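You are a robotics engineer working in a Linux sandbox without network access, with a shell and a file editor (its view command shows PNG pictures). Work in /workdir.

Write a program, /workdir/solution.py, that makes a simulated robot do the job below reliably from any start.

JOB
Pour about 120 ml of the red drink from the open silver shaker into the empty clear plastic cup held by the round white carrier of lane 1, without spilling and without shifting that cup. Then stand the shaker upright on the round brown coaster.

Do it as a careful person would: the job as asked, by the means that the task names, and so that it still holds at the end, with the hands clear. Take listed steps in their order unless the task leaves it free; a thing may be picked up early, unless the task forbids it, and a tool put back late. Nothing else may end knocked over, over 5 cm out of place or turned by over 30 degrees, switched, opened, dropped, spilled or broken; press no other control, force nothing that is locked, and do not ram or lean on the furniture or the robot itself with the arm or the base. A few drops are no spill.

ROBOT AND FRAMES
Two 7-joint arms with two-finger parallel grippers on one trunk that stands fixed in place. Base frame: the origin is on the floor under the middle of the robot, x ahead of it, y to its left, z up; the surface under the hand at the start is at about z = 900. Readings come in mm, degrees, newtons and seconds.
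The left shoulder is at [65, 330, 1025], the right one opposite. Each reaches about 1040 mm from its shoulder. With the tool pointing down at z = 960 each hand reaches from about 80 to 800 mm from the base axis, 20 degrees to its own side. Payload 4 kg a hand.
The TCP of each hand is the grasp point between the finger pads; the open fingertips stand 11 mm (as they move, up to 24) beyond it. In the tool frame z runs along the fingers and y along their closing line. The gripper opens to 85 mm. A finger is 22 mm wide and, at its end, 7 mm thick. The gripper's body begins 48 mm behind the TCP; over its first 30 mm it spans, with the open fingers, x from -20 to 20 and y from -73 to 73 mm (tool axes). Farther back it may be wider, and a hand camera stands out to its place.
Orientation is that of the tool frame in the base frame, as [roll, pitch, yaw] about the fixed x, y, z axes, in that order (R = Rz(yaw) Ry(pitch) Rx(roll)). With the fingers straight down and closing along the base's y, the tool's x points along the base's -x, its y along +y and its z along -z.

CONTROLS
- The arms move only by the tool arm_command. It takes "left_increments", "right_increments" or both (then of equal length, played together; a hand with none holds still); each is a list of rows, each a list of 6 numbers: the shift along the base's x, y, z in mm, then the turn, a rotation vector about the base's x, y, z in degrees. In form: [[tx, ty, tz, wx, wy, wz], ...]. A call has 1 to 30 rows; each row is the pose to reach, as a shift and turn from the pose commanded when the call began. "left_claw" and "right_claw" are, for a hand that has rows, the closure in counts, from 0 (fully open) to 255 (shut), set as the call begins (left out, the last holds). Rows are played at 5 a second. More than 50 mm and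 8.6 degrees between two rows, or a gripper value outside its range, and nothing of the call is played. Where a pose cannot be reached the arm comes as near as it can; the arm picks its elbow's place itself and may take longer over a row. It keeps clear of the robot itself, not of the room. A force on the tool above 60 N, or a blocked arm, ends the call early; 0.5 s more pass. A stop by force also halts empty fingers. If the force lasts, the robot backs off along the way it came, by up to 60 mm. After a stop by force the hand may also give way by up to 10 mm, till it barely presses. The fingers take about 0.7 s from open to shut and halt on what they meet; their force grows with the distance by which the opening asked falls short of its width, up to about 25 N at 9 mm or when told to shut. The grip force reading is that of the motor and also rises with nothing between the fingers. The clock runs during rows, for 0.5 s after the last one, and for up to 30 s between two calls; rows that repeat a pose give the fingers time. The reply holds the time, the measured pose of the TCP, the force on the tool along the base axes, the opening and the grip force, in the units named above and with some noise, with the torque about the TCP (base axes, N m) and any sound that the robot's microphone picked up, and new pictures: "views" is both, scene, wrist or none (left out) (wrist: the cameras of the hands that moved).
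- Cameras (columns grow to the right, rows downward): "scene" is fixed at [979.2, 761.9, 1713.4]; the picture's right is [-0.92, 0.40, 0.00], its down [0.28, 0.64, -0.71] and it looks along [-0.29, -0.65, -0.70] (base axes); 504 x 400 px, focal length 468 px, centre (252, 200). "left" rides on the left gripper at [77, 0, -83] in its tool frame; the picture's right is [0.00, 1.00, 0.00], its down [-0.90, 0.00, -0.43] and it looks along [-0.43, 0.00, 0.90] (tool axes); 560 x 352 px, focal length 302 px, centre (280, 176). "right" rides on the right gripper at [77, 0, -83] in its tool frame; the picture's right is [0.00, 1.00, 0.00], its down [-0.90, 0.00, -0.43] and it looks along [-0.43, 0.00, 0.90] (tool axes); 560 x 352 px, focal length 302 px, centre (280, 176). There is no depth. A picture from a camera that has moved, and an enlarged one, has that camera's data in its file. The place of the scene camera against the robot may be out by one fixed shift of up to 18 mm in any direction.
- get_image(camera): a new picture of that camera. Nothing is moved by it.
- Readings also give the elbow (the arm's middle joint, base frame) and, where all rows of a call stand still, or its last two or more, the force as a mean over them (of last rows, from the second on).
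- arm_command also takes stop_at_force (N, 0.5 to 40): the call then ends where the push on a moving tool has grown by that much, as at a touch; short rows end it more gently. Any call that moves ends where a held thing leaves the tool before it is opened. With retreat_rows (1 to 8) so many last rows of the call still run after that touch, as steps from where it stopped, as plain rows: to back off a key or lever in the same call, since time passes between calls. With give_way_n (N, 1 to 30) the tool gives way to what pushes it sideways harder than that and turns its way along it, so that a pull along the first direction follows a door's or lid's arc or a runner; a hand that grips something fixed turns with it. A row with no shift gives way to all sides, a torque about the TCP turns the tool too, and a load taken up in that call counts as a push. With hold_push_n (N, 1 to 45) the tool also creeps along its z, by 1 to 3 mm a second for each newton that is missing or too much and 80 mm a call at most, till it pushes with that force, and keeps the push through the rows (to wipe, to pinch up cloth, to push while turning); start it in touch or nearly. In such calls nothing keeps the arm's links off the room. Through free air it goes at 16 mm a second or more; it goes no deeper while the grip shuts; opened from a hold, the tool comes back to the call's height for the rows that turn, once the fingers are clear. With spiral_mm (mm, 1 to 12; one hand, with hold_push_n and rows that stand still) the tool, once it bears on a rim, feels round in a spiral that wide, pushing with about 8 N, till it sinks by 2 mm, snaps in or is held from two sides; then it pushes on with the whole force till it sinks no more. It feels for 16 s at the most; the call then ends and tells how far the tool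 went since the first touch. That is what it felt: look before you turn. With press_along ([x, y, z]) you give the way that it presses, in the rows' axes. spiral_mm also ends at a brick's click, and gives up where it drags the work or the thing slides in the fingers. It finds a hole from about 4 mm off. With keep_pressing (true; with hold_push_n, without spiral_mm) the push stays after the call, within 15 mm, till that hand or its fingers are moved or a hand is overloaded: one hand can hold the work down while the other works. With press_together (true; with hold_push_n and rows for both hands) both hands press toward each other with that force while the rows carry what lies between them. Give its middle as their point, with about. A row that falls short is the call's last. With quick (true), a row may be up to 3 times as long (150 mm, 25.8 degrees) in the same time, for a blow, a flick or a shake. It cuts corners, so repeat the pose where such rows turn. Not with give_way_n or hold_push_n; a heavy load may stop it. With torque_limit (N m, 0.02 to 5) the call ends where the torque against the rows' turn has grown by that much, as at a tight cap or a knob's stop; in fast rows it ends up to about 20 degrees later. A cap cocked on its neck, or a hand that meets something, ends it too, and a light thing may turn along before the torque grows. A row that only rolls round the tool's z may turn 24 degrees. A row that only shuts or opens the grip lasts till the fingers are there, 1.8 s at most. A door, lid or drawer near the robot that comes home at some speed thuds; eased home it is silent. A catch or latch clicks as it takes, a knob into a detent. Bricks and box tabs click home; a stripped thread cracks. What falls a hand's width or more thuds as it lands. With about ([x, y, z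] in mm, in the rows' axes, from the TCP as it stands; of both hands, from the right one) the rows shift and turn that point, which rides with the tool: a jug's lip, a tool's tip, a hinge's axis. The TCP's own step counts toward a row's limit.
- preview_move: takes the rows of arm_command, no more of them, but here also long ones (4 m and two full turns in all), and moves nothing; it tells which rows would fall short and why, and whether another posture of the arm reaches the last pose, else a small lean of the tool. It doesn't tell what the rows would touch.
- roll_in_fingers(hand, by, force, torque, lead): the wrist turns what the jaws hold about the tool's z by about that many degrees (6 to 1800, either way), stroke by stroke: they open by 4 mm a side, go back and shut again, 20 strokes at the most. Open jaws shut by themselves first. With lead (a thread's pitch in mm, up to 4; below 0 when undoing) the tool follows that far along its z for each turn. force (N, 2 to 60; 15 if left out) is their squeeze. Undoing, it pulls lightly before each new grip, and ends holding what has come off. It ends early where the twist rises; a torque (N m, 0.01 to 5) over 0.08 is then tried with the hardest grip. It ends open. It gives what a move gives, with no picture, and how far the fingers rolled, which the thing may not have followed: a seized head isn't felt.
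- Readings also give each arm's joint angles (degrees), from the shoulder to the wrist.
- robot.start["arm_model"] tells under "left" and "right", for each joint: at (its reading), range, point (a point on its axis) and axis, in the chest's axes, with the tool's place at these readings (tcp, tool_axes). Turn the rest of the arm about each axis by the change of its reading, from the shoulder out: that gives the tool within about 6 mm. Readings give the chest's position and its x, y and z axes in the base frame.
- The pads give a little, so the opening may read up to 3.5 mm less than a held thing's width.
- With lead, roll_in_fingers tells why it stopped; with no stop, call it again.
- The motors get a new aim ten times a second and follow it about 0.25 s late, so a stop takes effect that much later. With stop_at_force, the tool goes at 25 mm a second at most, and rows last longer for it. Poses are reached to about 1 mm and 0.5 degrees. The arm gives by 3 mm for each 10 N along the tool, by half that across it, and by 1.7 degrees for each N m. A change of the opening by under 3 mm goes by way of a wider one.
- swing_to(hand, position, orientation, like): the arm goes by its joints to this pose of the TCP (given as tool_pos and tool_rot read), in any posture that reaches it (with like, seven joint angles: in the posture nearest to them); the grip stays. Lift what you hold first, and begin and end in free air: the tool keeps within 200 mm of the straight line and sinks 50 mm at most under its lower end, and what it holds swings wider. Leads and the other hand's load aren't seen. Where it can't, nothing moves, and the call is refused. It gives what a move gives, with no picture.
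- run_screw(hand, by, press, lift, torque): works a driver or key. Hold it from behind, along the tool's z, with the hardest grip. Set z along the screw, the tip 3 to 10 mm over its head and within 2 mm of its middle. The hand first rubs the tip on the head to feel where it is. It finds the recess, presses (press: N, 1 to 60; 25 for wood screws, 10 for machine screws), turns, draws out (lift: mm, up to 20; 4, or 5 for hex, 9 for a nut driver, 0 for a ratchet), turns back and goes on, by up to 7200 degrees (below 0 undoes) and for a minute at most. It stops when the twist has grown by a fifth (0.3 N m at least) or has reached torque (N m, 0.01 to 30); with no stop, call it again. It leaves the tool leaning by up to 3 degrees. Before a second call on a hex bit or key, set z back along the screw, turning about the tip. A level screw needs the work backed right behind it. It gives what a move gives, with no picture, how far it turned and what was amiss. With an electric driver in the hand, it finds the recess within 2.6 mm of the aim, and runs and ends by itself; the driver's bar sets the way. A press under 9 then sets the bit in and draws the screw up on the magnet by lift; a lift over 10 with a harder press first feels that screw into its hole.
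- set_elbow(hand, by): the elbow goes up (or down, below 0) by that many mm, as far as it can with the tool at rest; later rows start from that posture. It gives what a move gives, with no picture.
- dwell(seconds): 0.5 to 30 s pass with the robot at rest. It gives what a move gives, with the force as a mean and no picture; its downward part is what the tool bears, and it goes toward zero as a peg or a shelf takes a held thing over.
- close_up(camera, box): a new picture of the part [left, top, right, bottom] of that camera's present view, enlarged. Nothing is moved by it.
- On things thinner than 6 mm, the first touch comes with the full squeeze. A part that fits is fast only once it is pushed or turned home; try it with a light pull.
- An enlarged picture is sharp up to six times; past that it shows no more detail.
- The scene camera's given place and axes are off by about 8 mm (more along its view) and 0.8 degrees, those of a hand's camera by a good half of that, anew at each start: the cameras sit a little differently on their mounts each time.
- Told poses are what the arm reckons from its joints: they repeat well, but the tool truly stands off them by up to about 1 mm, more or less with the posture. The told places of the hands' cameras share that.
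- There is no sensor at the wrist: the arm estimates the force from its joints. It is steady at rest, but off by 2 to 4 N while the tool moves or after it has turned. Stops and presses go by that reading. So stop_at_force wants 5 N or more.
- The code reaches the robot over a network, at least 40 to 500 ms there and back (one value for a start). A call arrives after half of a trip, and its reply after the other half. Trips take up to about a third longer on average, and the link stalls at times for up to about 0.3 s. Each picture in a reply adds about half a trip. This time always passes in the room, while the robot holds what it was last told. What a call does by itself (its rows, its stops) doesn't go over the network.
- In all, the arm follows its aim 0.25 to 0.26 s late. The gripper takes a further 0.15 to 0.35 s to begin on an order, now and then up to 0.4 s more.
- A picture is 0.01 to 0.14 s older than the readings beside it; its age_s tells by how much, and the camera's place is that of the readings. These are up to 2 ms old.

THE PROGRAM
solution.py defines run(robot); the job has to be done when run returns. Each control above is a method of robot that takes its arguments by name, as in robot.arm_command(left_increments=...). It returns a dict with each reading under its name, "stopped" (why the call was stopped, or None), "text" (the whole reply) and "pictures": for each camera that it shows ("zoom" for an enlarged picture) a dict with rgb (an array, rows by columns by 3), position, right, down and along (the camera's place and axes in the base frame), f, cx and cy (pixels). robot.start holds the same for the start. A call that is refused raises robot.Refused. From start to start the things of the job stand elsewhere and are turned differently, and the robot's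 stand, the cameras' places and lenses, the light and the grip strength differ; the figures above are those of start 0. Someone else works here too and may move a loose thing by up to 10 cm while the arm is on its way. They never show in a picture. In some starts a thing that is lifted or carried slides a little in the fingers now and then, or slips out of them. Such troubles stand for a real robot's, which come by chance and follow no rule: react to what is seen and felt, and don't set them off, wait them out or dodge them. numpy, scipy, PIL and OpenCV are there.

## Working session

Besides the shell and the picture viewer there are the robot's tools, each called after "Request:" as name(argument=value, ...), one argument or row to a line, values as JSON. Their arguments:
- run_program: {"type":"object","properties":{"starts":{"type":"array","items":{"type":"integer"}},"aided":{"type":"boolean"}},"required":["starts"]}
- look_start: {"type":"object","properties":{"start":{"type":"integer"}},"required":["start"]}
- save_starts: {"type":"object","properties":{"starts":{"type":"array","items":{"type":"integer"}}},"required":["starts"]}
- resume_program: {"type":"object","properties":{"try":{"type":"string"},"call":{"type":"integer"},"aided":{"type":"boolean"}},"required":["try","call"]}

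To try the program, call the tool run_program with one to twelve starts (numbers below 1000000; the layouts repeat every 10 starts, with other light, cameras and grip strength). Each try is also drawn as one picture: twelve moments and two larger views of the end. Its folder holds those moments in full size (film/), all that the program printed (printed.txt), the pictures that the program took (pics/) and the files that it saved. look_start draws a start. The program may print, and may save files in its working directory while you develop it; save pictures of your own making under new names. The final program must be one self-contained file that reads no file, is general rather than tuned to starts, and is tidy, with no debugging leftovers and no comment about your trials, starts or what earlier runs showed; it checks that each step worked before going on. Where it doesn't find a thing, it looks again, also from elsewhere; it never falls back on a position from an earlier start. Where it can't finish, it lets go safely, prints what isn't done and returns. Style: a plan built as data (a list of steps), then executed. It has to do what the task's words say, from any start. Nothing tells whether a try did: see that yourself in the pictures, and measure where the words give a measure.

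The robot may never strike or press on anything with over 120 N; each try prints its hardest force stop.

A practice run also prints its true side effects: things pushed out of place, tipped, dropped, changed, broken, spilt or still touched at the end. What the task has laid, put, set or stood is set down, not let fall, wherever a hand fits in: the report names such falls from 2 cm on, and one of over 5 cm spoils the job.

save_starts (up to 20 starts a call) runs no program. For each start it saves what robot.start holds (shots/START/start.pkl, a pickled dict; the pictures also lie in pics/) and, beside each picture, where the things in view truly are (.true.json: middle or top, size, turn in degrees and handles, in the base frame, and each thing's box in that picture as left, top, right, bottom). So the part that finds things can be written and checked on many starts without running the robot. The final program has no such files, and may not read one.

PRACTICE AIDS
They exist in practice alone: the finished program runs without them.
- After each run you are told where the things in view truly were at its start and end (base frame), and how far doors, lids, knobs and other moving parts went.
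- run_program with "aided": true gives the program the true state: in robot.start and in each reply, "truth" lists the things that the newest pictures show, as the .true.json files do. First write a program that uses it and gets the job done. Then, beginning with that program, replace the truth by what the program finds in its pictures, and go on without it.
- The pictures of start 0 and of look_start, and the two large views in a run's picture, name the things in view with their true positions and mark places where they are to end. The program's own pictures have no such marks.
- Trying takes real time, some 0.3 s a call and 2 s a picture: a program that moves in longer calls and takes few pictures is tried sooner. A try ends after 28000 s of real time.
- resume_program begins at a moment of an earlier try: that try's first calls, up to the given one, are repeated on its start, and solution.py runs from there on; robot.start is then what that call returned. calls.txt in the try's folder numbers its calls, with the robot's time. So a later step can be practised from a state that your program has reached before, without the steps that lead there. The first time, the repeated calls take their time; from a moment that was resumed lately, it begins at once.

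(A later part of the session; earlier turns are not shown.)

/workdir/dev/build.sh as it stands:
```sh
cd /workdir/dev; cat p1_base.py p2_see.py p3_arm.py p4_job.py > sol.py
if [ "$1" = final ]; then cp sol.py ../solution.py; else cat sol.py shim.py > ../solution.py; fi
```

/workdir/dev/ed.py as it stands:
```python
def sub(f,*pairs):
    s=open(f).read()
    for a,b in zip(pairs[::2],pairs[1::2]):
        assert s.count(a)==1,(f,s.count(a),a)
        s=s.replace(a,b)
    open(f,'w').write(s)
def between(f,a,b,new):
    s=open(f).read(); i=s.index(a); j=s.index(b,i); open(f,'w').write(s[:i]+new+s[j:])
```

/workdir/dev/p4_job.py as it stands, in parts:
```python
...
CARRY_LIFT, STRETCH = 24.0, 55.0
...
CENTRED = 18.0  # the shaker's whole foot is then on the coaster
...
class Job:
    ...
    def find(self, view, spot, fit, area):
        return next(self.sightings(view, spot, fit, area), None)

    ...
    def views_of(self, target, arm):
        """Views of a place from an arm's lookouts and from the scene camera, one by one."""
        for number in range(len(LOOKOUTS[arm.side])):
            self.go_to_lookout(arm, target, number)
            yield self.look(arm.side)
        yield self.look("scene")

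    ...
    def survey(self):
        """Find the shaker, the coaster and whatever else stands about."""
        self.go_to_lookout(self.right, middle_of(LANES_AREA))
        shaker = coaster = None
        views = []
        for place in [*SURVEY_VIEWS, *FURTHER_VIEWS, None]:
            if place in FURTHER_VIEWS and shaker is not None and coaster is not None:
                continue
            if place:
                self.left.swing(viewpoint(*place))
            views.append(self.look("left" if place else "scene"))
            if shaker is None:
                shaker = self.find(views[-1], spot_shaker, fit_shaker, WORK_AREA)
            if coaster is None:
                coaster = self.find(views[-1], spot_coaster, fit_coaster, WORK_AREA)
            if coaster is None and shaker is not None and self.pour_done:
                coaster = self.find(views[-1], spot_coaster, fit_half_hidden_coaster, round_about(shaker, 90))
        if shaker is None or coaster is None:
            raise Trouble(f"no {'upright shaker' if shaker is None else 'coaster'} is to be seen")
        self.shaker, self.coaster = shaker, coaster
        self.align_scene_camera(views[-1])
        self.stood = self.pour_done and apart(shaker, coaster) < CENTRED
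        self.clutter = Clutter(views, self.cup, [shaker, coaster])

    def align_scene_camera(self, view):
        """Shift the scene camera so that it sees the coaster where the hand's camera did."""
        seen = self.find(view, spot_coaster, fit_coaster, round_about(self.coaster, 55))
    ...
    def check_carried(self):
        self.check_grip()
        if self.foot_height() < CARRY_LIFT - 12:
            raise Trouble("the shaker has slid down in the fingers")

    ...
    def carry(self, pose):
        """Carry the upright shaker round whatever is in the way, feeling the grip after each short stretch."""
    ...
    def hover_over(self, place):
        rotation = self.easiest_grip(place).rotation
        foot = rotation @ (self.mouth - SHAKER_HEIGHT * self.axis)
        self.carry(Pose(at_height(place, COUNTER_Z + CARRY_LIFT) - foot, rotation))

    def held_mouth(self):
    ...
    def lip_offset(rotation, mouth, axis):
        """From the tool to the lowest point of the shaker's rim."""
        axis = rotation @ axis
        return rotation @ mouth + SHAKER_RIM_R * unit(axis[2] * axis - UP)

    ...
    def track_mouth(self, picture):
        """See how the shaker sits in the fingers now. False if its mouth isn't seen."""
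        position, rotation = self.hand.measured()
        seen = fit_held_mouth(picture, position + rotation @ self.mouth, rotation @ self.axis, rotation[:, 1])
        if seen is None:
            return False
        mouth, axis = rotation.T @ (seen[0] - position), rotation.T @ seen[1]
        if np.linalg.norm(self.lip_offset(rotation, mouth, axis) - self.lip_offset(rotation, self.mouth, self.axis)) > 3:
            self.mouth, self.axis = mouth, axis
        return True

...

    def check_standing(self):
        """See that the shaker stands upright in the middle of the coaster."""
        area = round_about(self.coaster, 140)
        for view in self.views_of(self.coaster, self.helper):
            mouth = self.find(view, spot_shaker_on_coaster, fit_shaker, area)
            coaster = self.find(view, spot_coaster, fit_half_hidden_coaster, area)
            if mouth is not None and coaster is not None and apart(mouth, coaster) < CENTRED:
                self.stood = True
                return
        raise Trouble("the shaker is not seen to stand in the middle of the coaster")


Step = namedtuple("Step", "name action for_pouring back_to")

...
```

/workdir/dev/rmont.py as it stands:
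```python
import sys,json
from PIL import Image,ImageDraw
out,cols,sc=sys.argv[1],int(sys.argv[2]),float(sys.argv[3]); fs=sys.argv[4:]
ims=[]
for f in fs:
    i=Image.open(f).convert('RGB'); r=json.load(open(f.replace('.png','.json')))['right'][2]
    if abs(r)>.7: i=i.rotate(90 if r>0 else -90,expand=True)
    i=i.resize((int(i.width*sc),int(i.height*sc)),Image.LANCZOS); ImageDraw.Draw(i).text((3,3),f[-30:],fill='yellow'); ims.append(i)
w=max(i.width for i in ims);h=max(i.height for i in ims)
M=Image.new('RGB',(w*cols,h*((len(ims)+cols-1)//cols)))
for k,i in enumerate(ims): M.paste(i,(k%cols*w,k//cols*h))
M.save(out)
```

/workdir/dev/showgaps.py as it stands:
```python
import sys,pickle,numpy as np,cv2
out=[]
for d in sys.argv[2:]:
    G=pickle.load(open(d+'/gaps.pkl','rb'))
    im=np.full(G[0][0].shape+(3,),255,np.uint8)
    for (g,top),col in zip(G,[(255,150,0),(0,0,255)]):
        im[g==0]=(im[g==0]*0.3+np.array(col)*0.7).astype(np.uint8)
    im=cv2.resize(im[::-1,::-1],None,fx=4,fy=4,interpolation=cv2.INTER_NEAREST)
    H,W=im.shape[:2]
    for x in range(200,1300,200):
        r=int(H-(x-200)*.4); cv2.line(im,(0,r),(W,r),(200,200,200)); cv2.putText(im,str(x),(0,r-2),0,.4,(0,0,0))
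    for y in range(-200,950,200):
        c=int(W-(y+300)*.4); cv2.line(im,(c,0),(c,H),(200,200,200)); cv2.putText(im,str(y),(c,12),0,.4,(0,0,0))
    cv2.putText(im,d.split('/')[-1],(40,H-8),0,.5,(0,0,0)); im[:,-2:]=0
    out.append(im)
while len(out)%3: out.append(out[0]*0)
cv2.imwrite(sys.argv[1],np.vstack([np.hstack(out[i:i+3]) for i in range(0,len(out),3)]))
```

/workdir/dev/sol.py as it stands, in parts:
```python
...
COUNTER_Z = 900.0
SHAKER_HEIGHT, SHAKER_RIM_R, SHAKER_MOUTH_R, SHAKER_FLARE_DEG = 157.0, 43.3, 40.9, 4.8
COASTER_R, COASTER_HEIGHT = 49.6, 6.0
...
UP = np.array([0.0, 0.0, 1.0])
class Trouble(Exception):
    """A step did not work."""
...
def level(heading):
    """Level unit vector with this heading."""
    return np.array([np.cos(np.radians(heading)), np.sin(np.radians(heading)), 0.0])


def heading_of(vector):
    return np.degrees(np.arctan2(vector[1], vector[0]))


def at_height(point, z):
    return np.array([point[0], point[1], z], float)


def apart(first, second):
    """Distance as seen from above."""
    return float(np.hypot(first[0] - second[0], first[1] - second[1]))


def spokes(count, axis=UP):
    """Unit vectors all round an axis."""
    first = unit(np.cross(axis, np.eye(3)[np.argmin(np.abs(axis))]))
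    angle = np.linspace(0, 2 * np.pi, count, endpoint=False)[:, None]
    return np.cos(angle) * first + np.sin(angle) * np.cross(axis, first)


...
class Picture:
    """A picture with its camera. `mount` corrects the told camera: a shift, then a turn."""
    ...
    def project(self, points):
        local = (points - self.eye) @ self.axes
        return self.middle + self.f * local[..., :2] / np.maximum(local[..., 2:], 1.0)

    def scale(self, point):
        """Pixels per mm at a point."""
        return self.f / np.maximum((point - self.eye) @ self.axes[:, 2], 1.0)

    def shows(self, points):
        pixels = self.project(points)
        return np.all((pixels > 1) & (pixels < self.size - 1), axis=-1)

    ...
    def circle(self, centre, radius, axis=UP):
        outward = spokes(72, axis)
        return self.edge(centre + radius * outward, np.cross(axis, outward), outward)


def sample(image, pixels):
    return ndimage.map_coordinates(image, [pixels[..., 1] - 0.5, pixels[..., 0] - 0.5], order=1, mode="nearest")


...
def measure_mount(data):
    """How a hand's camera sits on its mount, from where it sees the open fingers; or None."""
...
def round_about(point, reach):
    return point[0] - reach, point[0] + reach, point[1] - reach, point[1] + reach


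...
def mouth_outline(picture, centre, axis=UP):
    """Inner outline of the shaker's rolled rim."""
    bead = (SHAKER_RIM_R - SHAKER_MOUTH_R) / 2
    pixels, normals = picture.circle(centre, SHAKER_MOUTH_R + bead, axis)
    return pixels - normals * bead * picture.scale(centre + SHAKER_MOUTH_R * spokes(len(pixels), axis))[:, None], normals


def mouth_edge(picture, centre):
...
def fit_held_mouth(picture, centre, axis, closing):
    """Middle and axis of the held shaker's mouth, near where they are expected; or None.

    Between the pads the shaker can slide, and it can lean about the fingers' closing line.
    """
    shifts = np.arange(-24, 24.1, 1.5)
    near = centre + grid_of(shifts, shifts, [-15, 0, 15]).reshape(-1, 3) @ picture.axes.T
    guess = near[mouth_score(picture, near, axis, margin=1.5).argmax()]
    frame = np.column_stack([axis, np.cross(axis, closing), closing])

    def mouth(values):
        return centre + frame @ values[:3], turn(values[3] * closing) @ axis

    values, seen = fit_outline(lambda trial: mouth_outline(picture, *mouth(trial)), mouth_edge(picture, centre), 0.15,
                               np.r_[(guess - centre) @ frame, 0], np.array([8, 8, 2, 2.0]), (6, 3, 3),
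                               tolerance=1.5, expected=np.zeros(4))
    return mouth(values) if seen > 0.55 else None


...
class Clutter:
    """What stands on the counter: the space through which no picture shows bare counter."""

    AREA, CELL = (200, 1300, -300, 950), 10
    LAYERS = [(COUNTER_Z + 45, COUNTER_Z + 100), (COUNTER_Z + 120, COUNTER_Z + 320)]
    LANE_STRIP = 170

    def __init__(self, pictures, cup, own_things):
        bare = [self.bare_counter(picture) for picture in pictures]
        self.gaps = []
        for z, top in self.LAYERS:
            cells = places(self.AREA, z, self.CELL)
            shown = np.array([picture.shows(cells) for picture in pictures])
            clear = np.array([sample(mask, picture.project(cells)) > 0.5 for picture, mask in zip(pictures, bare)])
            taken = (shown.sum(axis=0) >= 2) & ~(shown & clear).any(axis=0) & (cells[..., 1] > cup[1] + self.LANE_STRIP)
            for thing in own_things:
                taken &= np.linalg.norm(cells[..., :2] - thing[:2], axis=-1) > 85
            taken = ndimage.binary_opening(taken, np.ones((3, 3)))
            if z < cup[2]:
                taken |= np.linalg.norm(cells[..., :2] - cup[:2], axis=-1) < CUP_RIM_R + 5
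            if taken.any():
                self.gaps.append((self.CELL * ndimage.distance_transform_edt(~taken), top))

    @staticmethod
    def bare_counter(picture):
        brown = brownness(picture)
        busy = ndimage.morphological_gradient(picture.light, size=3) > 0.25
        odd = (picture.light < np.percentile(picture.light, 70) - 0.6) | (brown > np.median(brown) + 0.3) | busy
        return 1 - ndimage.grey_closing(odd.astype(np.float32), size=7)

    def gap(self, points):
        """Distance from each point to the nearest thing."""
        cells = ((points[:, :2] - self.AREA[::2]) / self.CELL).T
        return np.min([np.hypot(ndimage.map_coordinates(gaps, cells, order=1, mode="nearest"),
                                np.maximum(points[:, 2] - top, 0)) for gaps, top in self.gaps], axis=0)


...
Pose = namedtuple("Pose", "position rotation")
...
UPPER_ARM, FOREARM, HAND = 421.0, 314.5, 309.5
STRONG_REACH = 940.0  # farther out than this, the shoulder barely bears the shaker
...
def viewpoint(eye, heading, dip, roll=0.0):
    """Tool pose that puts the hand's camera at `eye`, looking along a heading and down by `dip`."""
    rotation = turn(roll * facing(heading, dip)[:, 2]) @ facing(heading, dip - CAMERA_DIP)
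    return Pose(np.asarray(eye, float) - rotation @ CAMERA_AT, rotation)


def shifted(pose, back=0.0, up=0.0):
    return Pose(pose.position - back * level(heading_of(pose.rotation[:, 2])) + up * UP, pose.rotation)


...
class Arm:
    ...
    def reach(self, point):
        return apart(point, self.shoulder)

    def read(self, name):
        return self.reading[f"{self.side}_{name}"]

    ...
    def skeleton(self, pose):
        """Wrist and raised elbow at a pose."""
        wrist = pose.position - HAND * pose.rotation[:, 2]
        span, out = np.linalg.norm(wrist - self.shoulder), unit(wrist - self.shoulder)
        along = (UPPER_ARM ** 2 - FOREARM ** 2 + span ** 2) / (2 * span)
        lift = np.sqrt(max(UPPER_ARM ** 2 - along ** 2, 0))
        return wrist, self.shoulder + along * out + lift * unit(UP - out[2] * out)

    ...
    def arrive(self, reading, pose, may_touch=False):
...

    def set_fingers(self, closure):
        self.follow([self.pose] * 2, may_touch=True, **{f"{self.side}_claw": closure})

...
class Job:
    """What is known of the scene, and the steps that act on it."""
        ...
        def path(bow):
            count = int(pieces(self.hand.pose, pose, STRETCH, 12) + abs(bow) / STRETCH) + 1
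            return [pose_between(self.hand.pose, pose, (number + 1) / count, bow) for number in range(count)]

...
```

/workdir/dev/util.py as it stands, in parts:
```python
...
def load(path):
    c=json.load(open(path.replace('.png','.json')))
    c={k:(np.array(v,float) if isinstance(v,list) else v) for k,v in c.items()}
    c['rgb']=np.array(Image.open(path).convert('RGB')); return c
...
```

View /workdir/pics/a14.png

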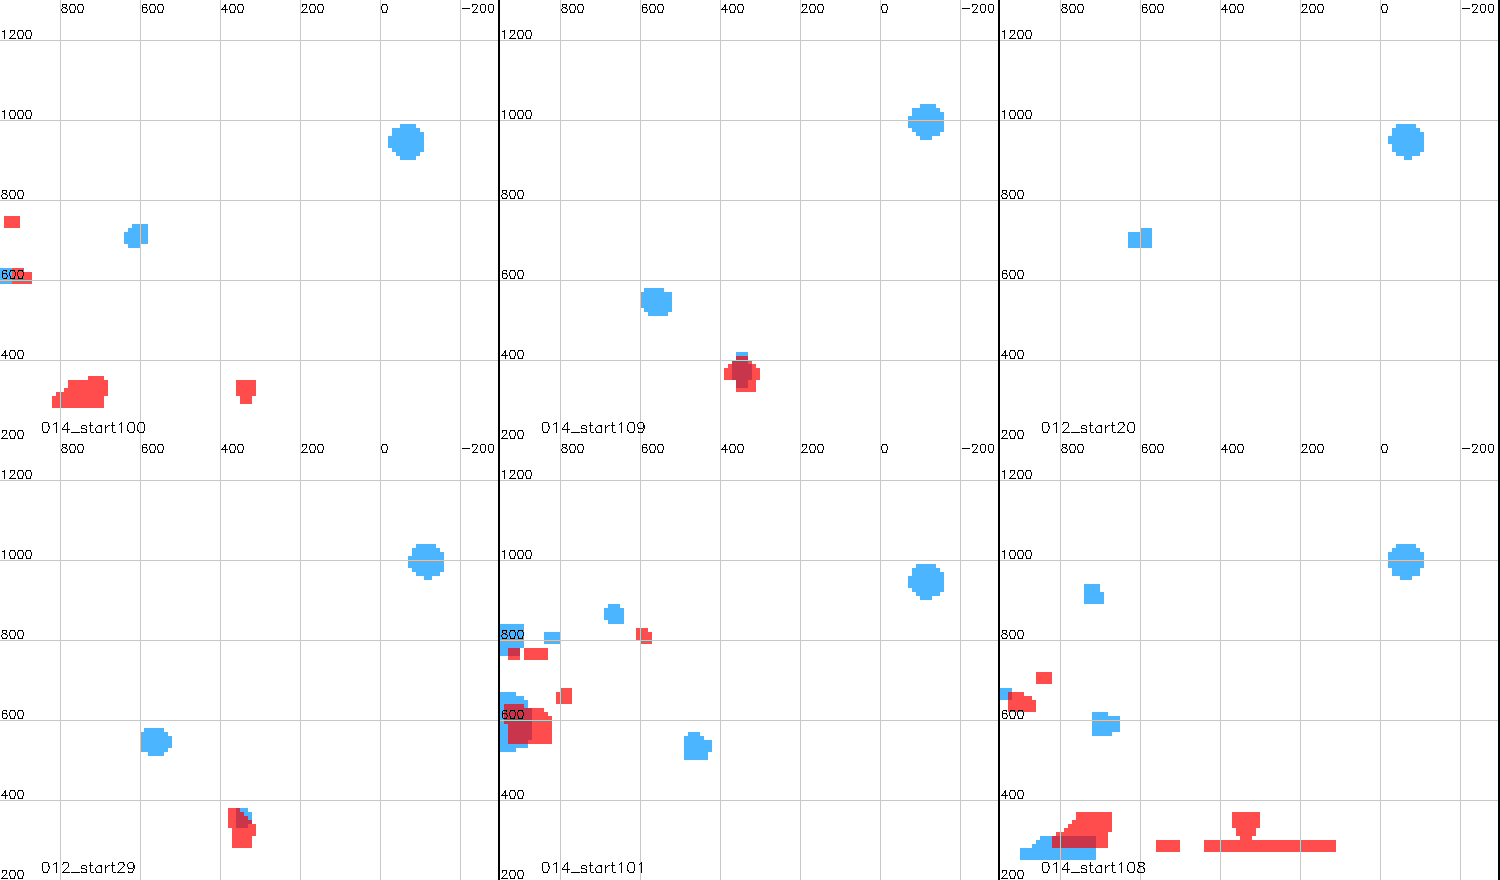

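```bash
cd /workdir/dev && python3 - <<'E'
import json,glob
for s in range(10):
    T={}
    for f in glob.glob(f'/workdir/shots/{s}/pics/*.true.json'):
        J=json.load(open(f))
        for t in (J if isinstance(J,list) else J.get('things',J)):
            T[t['name']]=t
    print(s,[(n,[round(v) for v in t.get('centre',t.get('top',[0]))],[round(v) for v in t.get('size',[])]) for n,t in T.items() if not any(k in n for k in('shaker','coaster','carrier'))])
E
cat > t1.py <<'E'
from sol import *
import pickle
np.set_printoptions(precision=1,suppress=True,linewidth=200)
class R: start=pickle.load(open('/workdir/shots/9/start.pkl','rb'))
j=Job(R); j.hand,j.helper=j.right,j.left
j.cup=np.array([990,-124,977.5])
for run in('014_start109','012_start29'):
    c=Clutter.__new__(Clutter); c.gaps=pickle.load(open(f'../runs/{run}/gaps.pkl','rb'))
    ph=heading_of(j.cup-j.hand.shoulder)+18*j.hand.outward
    side=j.hand.outward; heading=ph+63*side
    pose=viewpoint(j.cup-290*level(heading)+68*UP,heading+4*side,11,roll=90*side)
    wrist,elbow=j.helper.skeleton(pose)
    hand = pose.position - np.outer([0, 55, 130, 200, 260, HAND], pose.rotation[:, 2])
    forearm = wrist + np.outer([0.25, 0.5, 0.75, 1], elbow - wrist)
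    P=np.vstack([hand,forearm]); print(np.c_[P,c.gap(P)-[52, 75, 48, 48, 52, 62, 52, 48, 48, 62]])
E
python3 t1.py
```

```text
0 [('plastic cup', [940, -74, 937], [77, 75, 82]), ('first lane key', [245, -68, 904], []), ('second lane key', [245, -337, 904], [])]
1 [('plastic cup', [940, -124, 937], [77, 75, 82]), ('first lane key', [245, -118, 904], []), ('cup of red drink', [525, 457, 941], [77, 75, 82]), ('second lane key', [245, -387, 904], [])]
2 [('plastic cup', [940, -124, 937], [77, 75, 82]), ('first lane key', [245, -118, 904], []), ('second lane key', [245, -387, 904], []), ('cup of red drink', [525, 442, 941], [77, 75, 82])]
3 [('plastic cup', [940, -124, 937], [77, 75, 82]), ('first lane key', [245, -118, 904], [])]
4 [('plastic cup', [940, -124, 937], [77, 75, 82]), ('first lane key', [245, -118, 904], []), ('cup of red drink', [525, 463, 941], [77, 75, 82]), ('second lane key', [245, -387, 904], [])]
5 [('plastic cup', [940, -124, 937], [77, 75, 82]), ('cup of red drink', [409, 555, 941], [77, 75, 82]), ('first lane key', [245, -118, 904], []), ('second lane key', [245, -387, 904], [])]
6 [('plastic cup', [940, -74, 937], [77, 75, 82]), ('first lane key', [245, -68, 904], [])]
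7 [('plastic cup', [940, -124, 937], [77, 75, 82]), ('first lane key', [245, -118, 904], [])]
8 [('plastic cup', [990, -74, 937], [77, 75, 82]), ('first lane key', [295, -68, 904], []), ('second lane key', [295, -337, 904], [])]
9 [('plastic cup', [990, -124, 937], [77, 75, 82]), ('first lane key', [295, -118, 904], []), ('cup of red drink', [538, 555, 941], [77, 75, 82]), ('second lane key', [295, -387, 904], [])]
[[ 883.4   34.5 1024.9   99.9]
 [ 846.2   73.9 1034.4  131.8]
 [ 795.4  127.6 1047.3  233.8]
 [ 748.1  177.7 1059.3  303.7]
 [ 707.4  220.6 1069.7  272.5]
 [ 673.9  256.  1078.2  221.8]
 [ 608.6  263.9 1121.3  166.9]
 [ 543.4  271.8 1164.4  106.8]
 [ 478.1  279.6 1207.4   44.9]
 [ 412.8  287.5 1250.5  -12.1]]
[[ 883.4   34.5 1024.9   99.9]
 [ 846.2   73.9 1034.4  131.8]
 [ 795.4  127.6 1047.3  233.8]
 [ 748.1  177.7 1059.3  303.7]
 [ 707.4  220.6 1069.7  293.4]
 [ 673.9  256.  1078.2  240. ]
 [ 608.6  263.9 1121.3  201.8]
 [ 543.4  271.8 1164.4  142.2]
 [ 478.1  279.6 1207.4   81. ]
 [ 412.8  287.5 1250.5   18.6]]
```

```bash
cd /workdir/dev && python3 rmont.py ../pics/a15.png 2 1.3 ../runs/014_start109/pics/017_left.png ../runs/014_start109/pics/022_left.png ../runs/014_start109/pics/024_left.png ../runs/014_start109/pics/025_scene.png
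```

```text
(no output)
```

View /workdir/pics/a15.png

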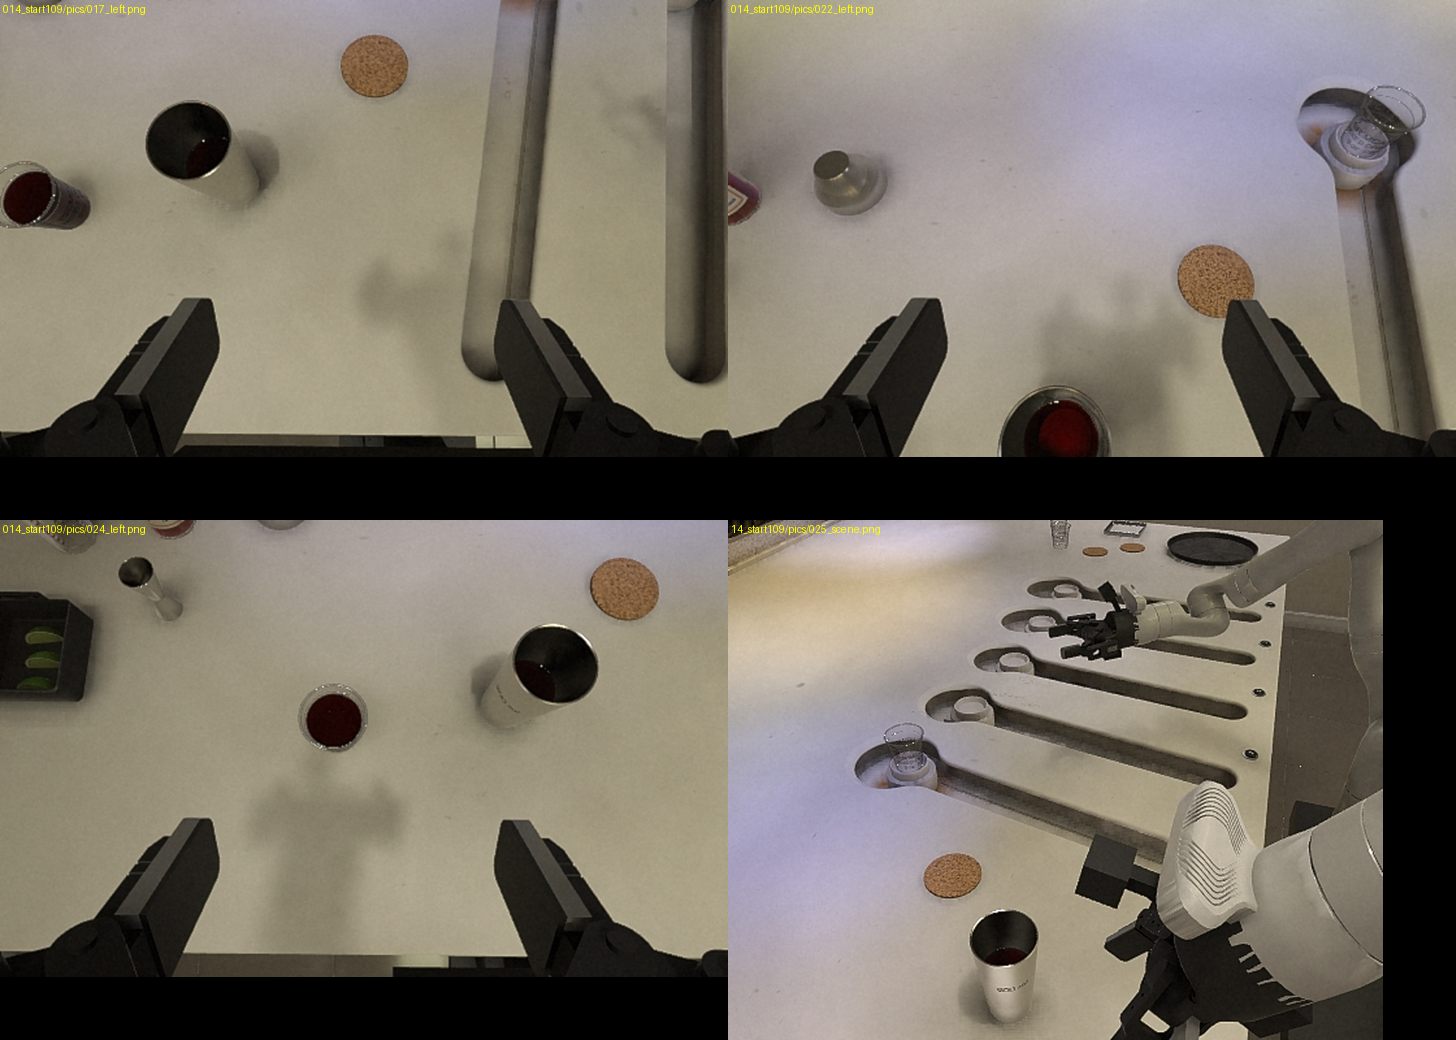

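```bash
cd /workdir/dev && cat ed.py && cp sol.py sol_014.py && python3 - <<'E'
from ed import *
import inspect
print(inspect.signature(sub),inspect.signature(between))
E
head -c 600 ../runs/014_start109/pics/017_left.json; echo; sed -n 1,30p ../runs/014_start109/calls.txt | cut -c1-120
```

```text
def sub(f,*pairs):
    s=open(f).read()
    for a,b in zip(pairs[::2],pairs[1::2]):
        assert s.count(a)==1,(f,s.count(a),a)
        s=s.replace(a,b)
    open(f,'w').write(s)
def between(f,a,b,new):
    s=open(f).read(); i=s.index(a); j=s.index(b,i); open(f,'w').write(s[:i]+new+s[j:])
(f, *pairs) (f, a, b, new)
{"position": [419.6, 149.1, 1430.3], "right": [0.0023, -1.0, 0.0013], "down": [-0.9841, -0.0025, -0.1774], "along": [0.1774, -0.0008, -0.9841], "f": 301.9, "cx": 280.0, "cy": 176.0, "age_s": 0.021}
1 10.0 s swing_to
2 10.3 s get_image
3 14.2 s close_up
4 14.7 s close_up
5 18.2 s swing_to
6 18.5 s get_image
7 22.4 s close_up
8 22.9 s close_up
9 23.4 s close_up
10 23.9 s close_up
11 27.5 s swing_to
12 38.9 s swing_to
13 39.2 s get_image
14 40.7 s close_up
15 41.6 s close_up
16 44.8 s swing_to
17 45.1 s get_image
18 49.0 s swing_to
19 49.3 s get_image
20 49.7 s get_image
21 50.1 s close_up
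22 61.3 s swing_to
23 65.1 s swing_to
24 65.4 s get_image
25 67.6 s arm_command
26 67.9 s get_image
27 69.7 s arm_command
28 70.0 s get_image
29 72.9 s arm_command
30 74.9 s arm_command
```

```bash
cd /workdir/dev && python3 - <<'E'
from ed import *
sub('p2_see.py',
'''    LANE_STRIP = 170
''','''    LANE_STRIP, FRONT_EDGE = 170, 280
''',
'''            shown = np.array([picture.shows(cells) for picture in pictures])
            clear = np.array([sample(mask, picture.project(cells)) > 0.5 for picture, mask in zip(pictures, bare)])
            taken = (shown.sum(axis=0) >= 2) & ~(shown & clear).any(axis=0) & (cells[..., 1] > cup[1] + self.LANE_STRIP)
''','''            taken = sum(self.open_to_view(picture, cells) for picture in pictures) >= 2
            taken &= cells[..., 1] > cup[1] + self.LANE_STRIP
            for picture, mask in zip(pictures, bare):
                taken &= ~picture.shows(cells) | (sample(mask, picture.project(cells)) < 0.5)
''',
'''    @staticmethod
    def bare_counter(picture):
''','''    def open_to_view(self, picture, cells):
        """Cells through which a picture would show the counter, not the floor or the hand's own fingers."""
        rays = cells - picture.eye
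        landing = picture.eye[0] + rays[..., 0] * (COUNTER_Z - picture.eye[2]) / rays[..., 2]
        across, down = ((picture.project(cells) - picture.middle) / picture.f).transpose(2, 0, 1)
        fingers = (np.abs(across) > 0.28) & (down > np.maximum(0.7 * np.abs(across) - 0.27, 0.1))
        return picture.shows(cells) & (landing > self.FRONT_EDGE) & ~(fingers & (picture.camera != "scene"))

    @staticmethod
    def bare_counter(picture):
''',
'''    pixels, normals = picture.circle(centre, SHAKER_MOUTH_R + bead, axis)
    return pixels - normals * bead * picture.scale(centre + SHAKER_MOUTH_R * spokes(len(pixels), axis))[:, None], normals
''','''    pixels, normals = picture.circle(centre, SHAKER_MOUTH_R + bead, axis)
    scales = picture.scale(centre + SHAKER_MOUTH_R * spokes(len(pixels), axis))
    return pixels - bead * scales[:, None] * normals, normals
''',
'''lambda trial: mouth_outline(picture, *mouth(trial))''','''lambda at: mouth_outline(picture, *mouth(at))''')
s=open('p1_base.py').read().replace('trial','at'); open('p1_base.py','w').write(s)
E
sh build.sh; grep -n "trial" sol.py
cat > t2.py <<'E'
from sol import *
import json,glob,os,pickle,sys
from PIL import Image
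cups={0:(940,-74),6:(940,-74),8:(990,-74),9:(990,-124)}
sc={0:((775,391),(1067,258)),1:((587,188),(730,179)),2:((697,113),(874,91)),3:((492,303),(739,269)),4:((581,158),(718,84)),5:((625,271),(425,222)),6:((612,184),(813,157)),7:((573,375),(888,223)),8:((689,297),(819,362)),9:((576,326),(760,135))}
def load(f):
    d=json.load(open(f[:-4]+'.json')); d['rgb']=np.array(Image.open(f).convert('RGB')); return d
for d in sys.argv[1:]:
    k=int(d.split('start')[1])%10
    fs=sorted(glob.glob(d+'/pics/*_left.png')+glob.glob(d+'/pics/*_scene.png'))[2:]
    fs=fs[:[i for i,f in enumerate(fs) if 'scene' in f][0]+1]
    m=measure_mount(load(fs[0]))
    V=[Picture('scene',load(f),np.zeros(6)) if 'scene' in f else Picture('left',load(f),m) for f in fs]
    c=Clutter(V,np.r_[cups.get(k,(940,-124)),977.5],[np.array(p,float) for p in sc[k]])
    o='/tmp/g/'+os.path.basename(d); os.makedirs(o,exist_ok=True); pickle.dump(c.gaps,open(o+'/gaps.pkl','wb'))
E
python3 t2.py ../runs/014_* ../runs/012_* && sed -i 's/fx=4,fy=4/fx=3,fy=3/; s/\*\.4)/*.3)/g; s/len(out)%3/len(out)%5/; s/out\[i:i+3\]/out[i:i+5]/; s/len(out),3)/len(out),5)/' showgaps.py && python3 showgaps.py ../pics/a16.png /tmp/g/*
```

```text
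(no output)
```

View /workdir/pics/a16.png

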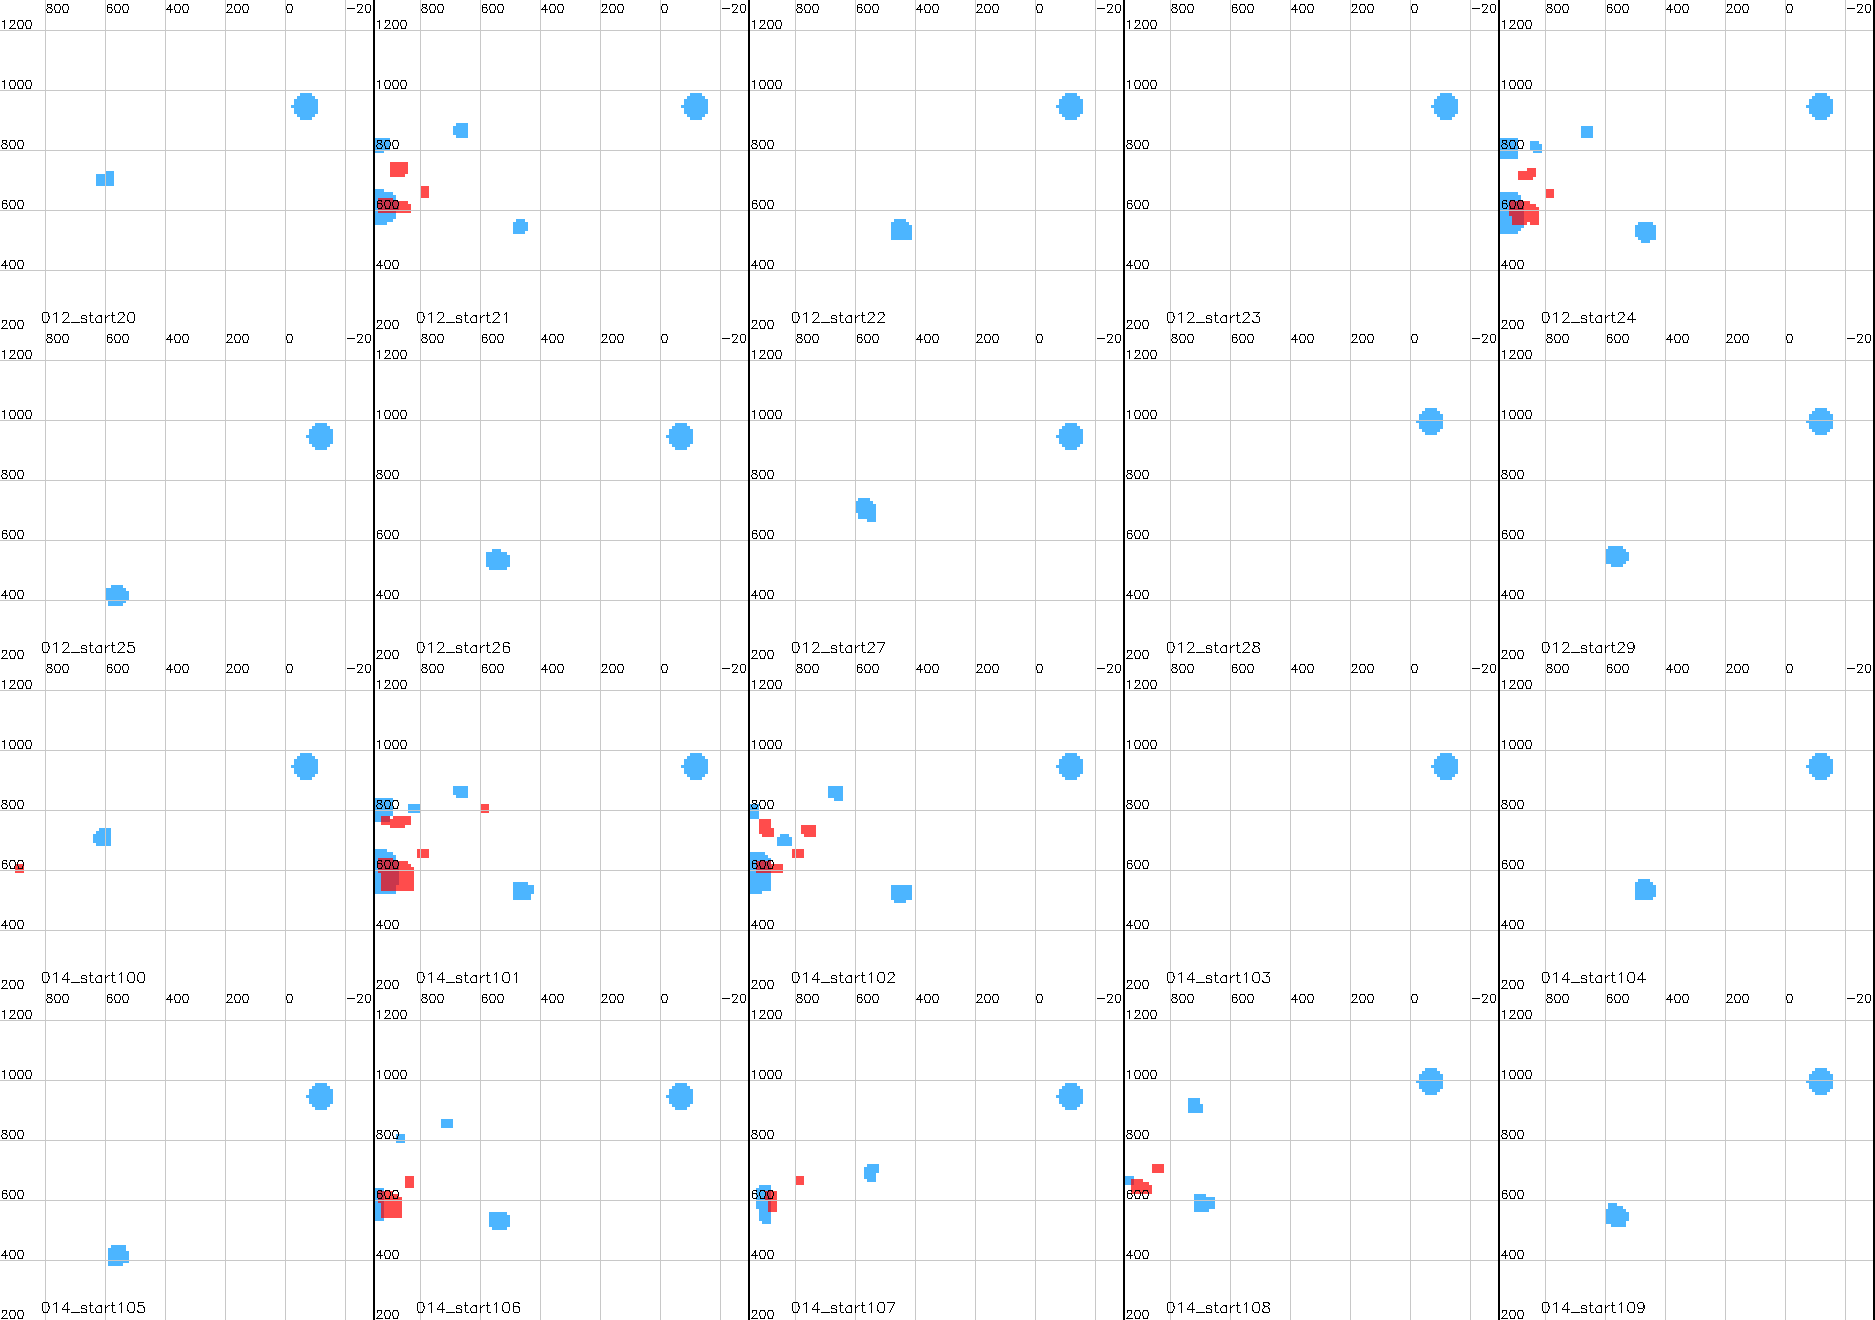

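```bash
cd /workdir/dev && python3 - <<'E'
from ed import *
sub('p3_arm.py',
'''    def set_fingers(self, closure):
''','''    def lay_elbow_aside(self, clutter):
        """Lower the elbow to the side if there is room for it: that eases the outstretched shoulder."""
        wrist, elbow = self.skeleton(self.pose)
        height = elbow[2] - (wrist[2] + self.shoulder[2]) / 2
        drop = self.read("elbow")[2] - (elbow[2] - 0.8 * height)
        if drop > 15 and clutter.gap(np.array([elbow - height * UP]))[0] > height + 62:
            self.arrive(self.robot.set_elbow(hand=self.side, by=-float(drop)), self.pose)

    def set_fingers(self, closure):
''')
sub('p4_job.py',
'''        self.carry(Pose(at_height(place, COUNTER_Z + CARRY_LIFT) - foot, rotation))
''','''        pose = Pose(at_height(place, COUNTER_Z + CARRY_LIFT) - foot, rotation)
        if self.hand.reach(place) > STRONG_REACH + 30:
            self.carry(shifted(pose, back=90))
            self.hand.lay_elbow_aside(self.clutter)
            self.check_carried()
        self.carry(pose)
''',
'''        self.stood = self.pour_done and apart(shaker, coaster) < CENTRED
        self.clutter = Clutter(views, self.cup, [shaker, coaster])
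''','''        self.clutter = Clutter(views, self.cup, [shaker, coaster])
        if self.pour_done and apart(shaker, coaster) < COASTER_R:
            self.stood = self.seen_standing() or apart(shaker, coaster) < CENTRED
''',
'''        if np.linalg.norm(self.lip_offset(rotation, mouth, axis) - self.lip_offset(rotation, self.mouth, self.axis)) > 3:
''','''        lip_shift = self.lip_offset(rotation, mouth, axis) - self.lip_offset(rotation, self.mouth, self.axis)
        if np.linalg.norm(lip_shift) > 3:
''')
between('p4_job.py','    def check_standing(self):','Step = namedtuple','''    def seen_standing(self):
        """Whether a view from the side shows the shaker upright in the middle of the coaster."""
        area = round_about(self.coaster, 140)
        for view in self.views_of(self.coaster, self.helper):
            mouth = self.find(view, spot_shaker_on_coaster, fit_shaker, area)
            coaster = self.find(view, spot_coaster, fit_half_hidden_coaster, area)
            if mouth is not None and coaster is not None and apart(mouth, coaster) < CENTRED:
                return True
        return False

    def check_standing(self):
        self.stood = self.seen_standing()
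        if not self.stood:
            raise Trouble("the shaker is not seen to stand in the middle of the coaster")


''')
E
sh build.sh; awk 'length>120' sol.py; python3 -m pyflakes sol.py 2>&1 | head; python3 showgaps.py ../pics/a17.png ../runs/014_start103 ../runs/012_start23 ../runs/012_start28; python3 - <<'E'
import pickle,numpy as np
from scipy import ndimage
for d in ('014_start103','012_start23','012_start28'):
    for g,top in pickle.load(open(f'/workdir/runs/{d}/gaps.pkl','rb')):
        l,n=ndimage.label(g==0); print(d,top,[(round(200+10*a),round(-300+10*b)) for a,b in ndimage.center_of_mass(g==0,l,range(1,n+1))])
E
ls ../runs/014_start103/pics/*_left.png | head -5;  python3 rmont.py ../pics/a17.png 3 1 $(ls ../runs/014_start103/pics/*_left.png | sed -n 2,4p)
```

```text
python3.13: No module named pyflakes
014_start103 1000.0 [(941, -123)]
012_start23 1000.0 [(941, -123)]
012_start28 1000.0 [(585, 660), (991, -72)]
012_start28 1220.0 [(285, 277)]
../runs/014_start103/pics/000_left.png
../runs/014_start103/pics/015_left.png
../runs/014_start103/pics/020_left.png
../runs/014_start103/pics/022_left.png
../runs/014_start103/pics/060_left.png
```

View /workdir/pics/a17.png

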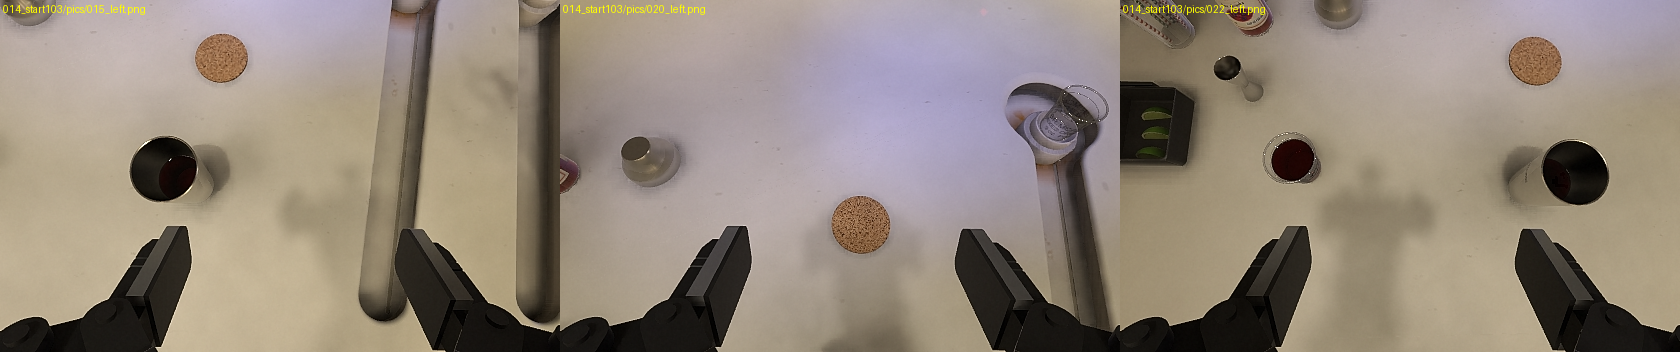

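Request:
run_program(
  starts=[100,109,110,120],
)

```text
start 100: the program ran to its end; ended at 171 s after 115 calls; force stops 0; side effects: none; picture: runs/015_start100/film.png
truly, at the start (base frame, mm): steel shaker middle [775.0, 391.0, 979.0], turned -124.0 degrees; plastic cup middle [940.0, -74.0, 937.0], turned -28.0 degrees; coaster middle [1067.0, 258.0, 903.0], turned -115.0 degrees; first lane key middle [245.0, -68.0, 904.0], slid to -0.0 (shut 0.0, open 3.0); second lane key middle [245.0, -337.0, 904.0], slid to -0.0 (shut 0.0, open 3.0)
truly, at the end (base frame, mm): steel shaker middle [1063.0, 260.0, 985.0], turned -129.0 degrees; plastic cup middle [940.0, -74.0, 937.0], turned -28.0 degrees; coaster middle [1067.0, 258.0, 903.0], turned -115.0 degrees; second cup carrier middle [910.0, -325.0, 868.0], slid to 0.0 (shut 0.0, open 609.0); first cup carrier middle [940.0, -74.0, 868.0], slid to 0.0 (shut 0.0, open 641.0)
truly, parts that move: first lane key slides from 0 (shut) to 3 (open) mm: -0 at the start, -0 to -0 on the way, -0 at the end; second lane key slides from 0 (shut) to 3 (open) mm: -0 at the start, -0 to -0 on the way, -0 at the end; second cup carrier slides from 0 (shut) to 609 (open) mm: 0 at the start, 0 to 0 on the way, 0 at the end; first cup carrier slides from 0 (shut) to 641 (open) mm: 0 at the start, 0 to 0 on the way, 0 at the end; third cup carrier slides from 0 (shut) to 591 (open) mm: 0 at the start, 0 to 0 on the way, 0 at the end
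The cup holds about 120 ml.
The shaker stands on the coaster.

start 109: the program ran to its end; ended at 225 s after 141 calls; force stops 0; side effects: none; picture: runs/015_start109/film.png
truly, at the start (base frame, mm): steel shaker middle [576.0, 326.0, 979.0], turned -145.0 degrees; plastic cup middle [990.0, -124.0, 937.0], turned -28.0 degrees; coaster middle [760.0, 135.0, 903.0], turned 43.0 degrees; first lane key middle [295.0, -118.0, 904.0], slid to -0.0 (shut 0.0, open 3.0); cup of red drink middle [538.0, 555.0, 941.0], turned -70.0 degrees; second lane key middle [295.0, -387.0, 904.0], slid to -0.0 (shut 0.0, open 3.0)
truly, at the end (base frame, mm): steel shaker middle [759.0, 135.0, 985.0], turned -172.0 degrees; plastic cup middle [990.0, -124.0, 937.0], turned -28.0 degrees; coaster middle [761.0, 135.0, 903.0], turned 43.0 degrees
truly, parts that move: first lane key slides from 0 (shut) to 3 (open) mm: -0 at the start, -0 to -0 on the way, -0 at the end; second lane key slides from 0 (shut) to 3 (open) mm: -0 at the start, -0 to -0 on the way, -0 at the end; second cup carrier slides from 0 (shut) to 609 (open) mm: 0 at the start, 0 to 0 on the way, 0 at the end; first cup carrier slides from 0 (shut) to 641 (open) mm: 0 at the start, 0 to 0 on the way, 0 at the end; third cup carrier slides from 0 (shut) to 591 (open) mm: 0 at the start, 0 to 0 on the way, 0 at the end
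The cup holds about 124 ml.
The shaker stands on the coaster.

start 110: the program ran to its end; ended at 165 s after 111 calls; force stops 0; side effects: none; picture: runs/015_start110/film.png
truly, at the start (base frame, mm): steel shaker middle [775.0, 391.0, 979.0], turned -124.0 degrees; plastic cup middle [940.0, -74.0, 937.0], turned -28.0 degrees; coaster middle [1067.0, 258.0, 903.0], turned -115.0 degrees
truly, at the end (base frame, mm): steel shaker middle [1065.0, 260.0, 985.0], turned -129.0 degrees; plastic cup middle [940.0, -74.0, 937.0], turned -28.0 degrees; coaster middle [1067.0, 258.0, 903.0], turned -115.0 degrees; second cup carrier middle [910.0, -325.0, 868.0], slid to 0.0 (shut 0.0, open 609.0); first cup carrier middle [940.0, -74.0, 868.0], slid to 0.0 (shut 0.0, open 641.0)
truly, parts that move: second cup carrier slides from 0 (shut) to 609 (open) mm: 0 at the start, 0 to 0 on the way, 0 at the end; first cup carrier slides from 0 (shut) to 641 (open) mm: 0 at the start, 0 to 0 on the way, 0 at the end; third cup carrier slides from 0 (shut) to 591 (open) mm: 0 at the start, 0 to 0 on the way, 0 at the end
The cup holds about 119 ml.
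The shaker stands on the coaster.

start 120: the program ran to its end; ended at 327 s after 163 calls; force stops 0; side effects: none; picture: runs/015_start120/film.png
truly, at the start (base frame, mm): steel shaker middle [775.0, 391.0, 979.0], turned -124.0 degrees; plastic cup middle [940.0, -74.0, 937.0], turned -28.0 degrees; coaster middle [1067.0, 258.0, 903.0], turned -115.0 degrees; first lane key middle [245.0, -68.0, 904.0], slid to -0.0 (shut 0.0, open 3.0); second lane key middle [245.0, -337.0, 904.0], slid to -0.0 (shut 0.0, open 3.0)
truly, at the end (base frame, mm): steel shaker middle [1061.0, 259.0, 985.0], turned -133.0 degrees; plastic cup middle [940.0, -74.0, 937.0], turned -28.0 degrees; coaster middle [1068.0, 258.0, 903.0], turned -115.0 degrees; second cup carrier middle [910.0, -325.0, 868.0], slid to 0.0 (shut 0.0, open 609.0); first cup carrier middle [940.0, -74.0, 868.0], slid to 0.0 (shut 0.0, open 641.0)
truly, parts that move: first lane key slides from 0 (shut) to 3 (open) mm: -0 at the start, -0 to -0 on the way, -0 at the end; second lane key slides from 0 (shut) to 3 (open) mm: -0 at the start, -0 to -0 on the way, -0 at the end; second cup carrier slides from 0 (shut) to 609 (open) mm: 0 at the start, 0 to 0 on the way, 0 at the end; first cup carrier slides from 0 (shut) to 641 (open) mm: 0 at the start, 0 to 0 on the way, 0 at the end; third cup carrier slides from 0 (shut) to 591 (open) mm: 0 at the start, 0 to 0 on the way, 0 at the end
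Could not take the shaker: the shaker has slid down in the fingers
Could not take the shaker: the shaker has slid down in the fingers
The cup holds about 119 ml.
The shaker stands on the coaster.
```

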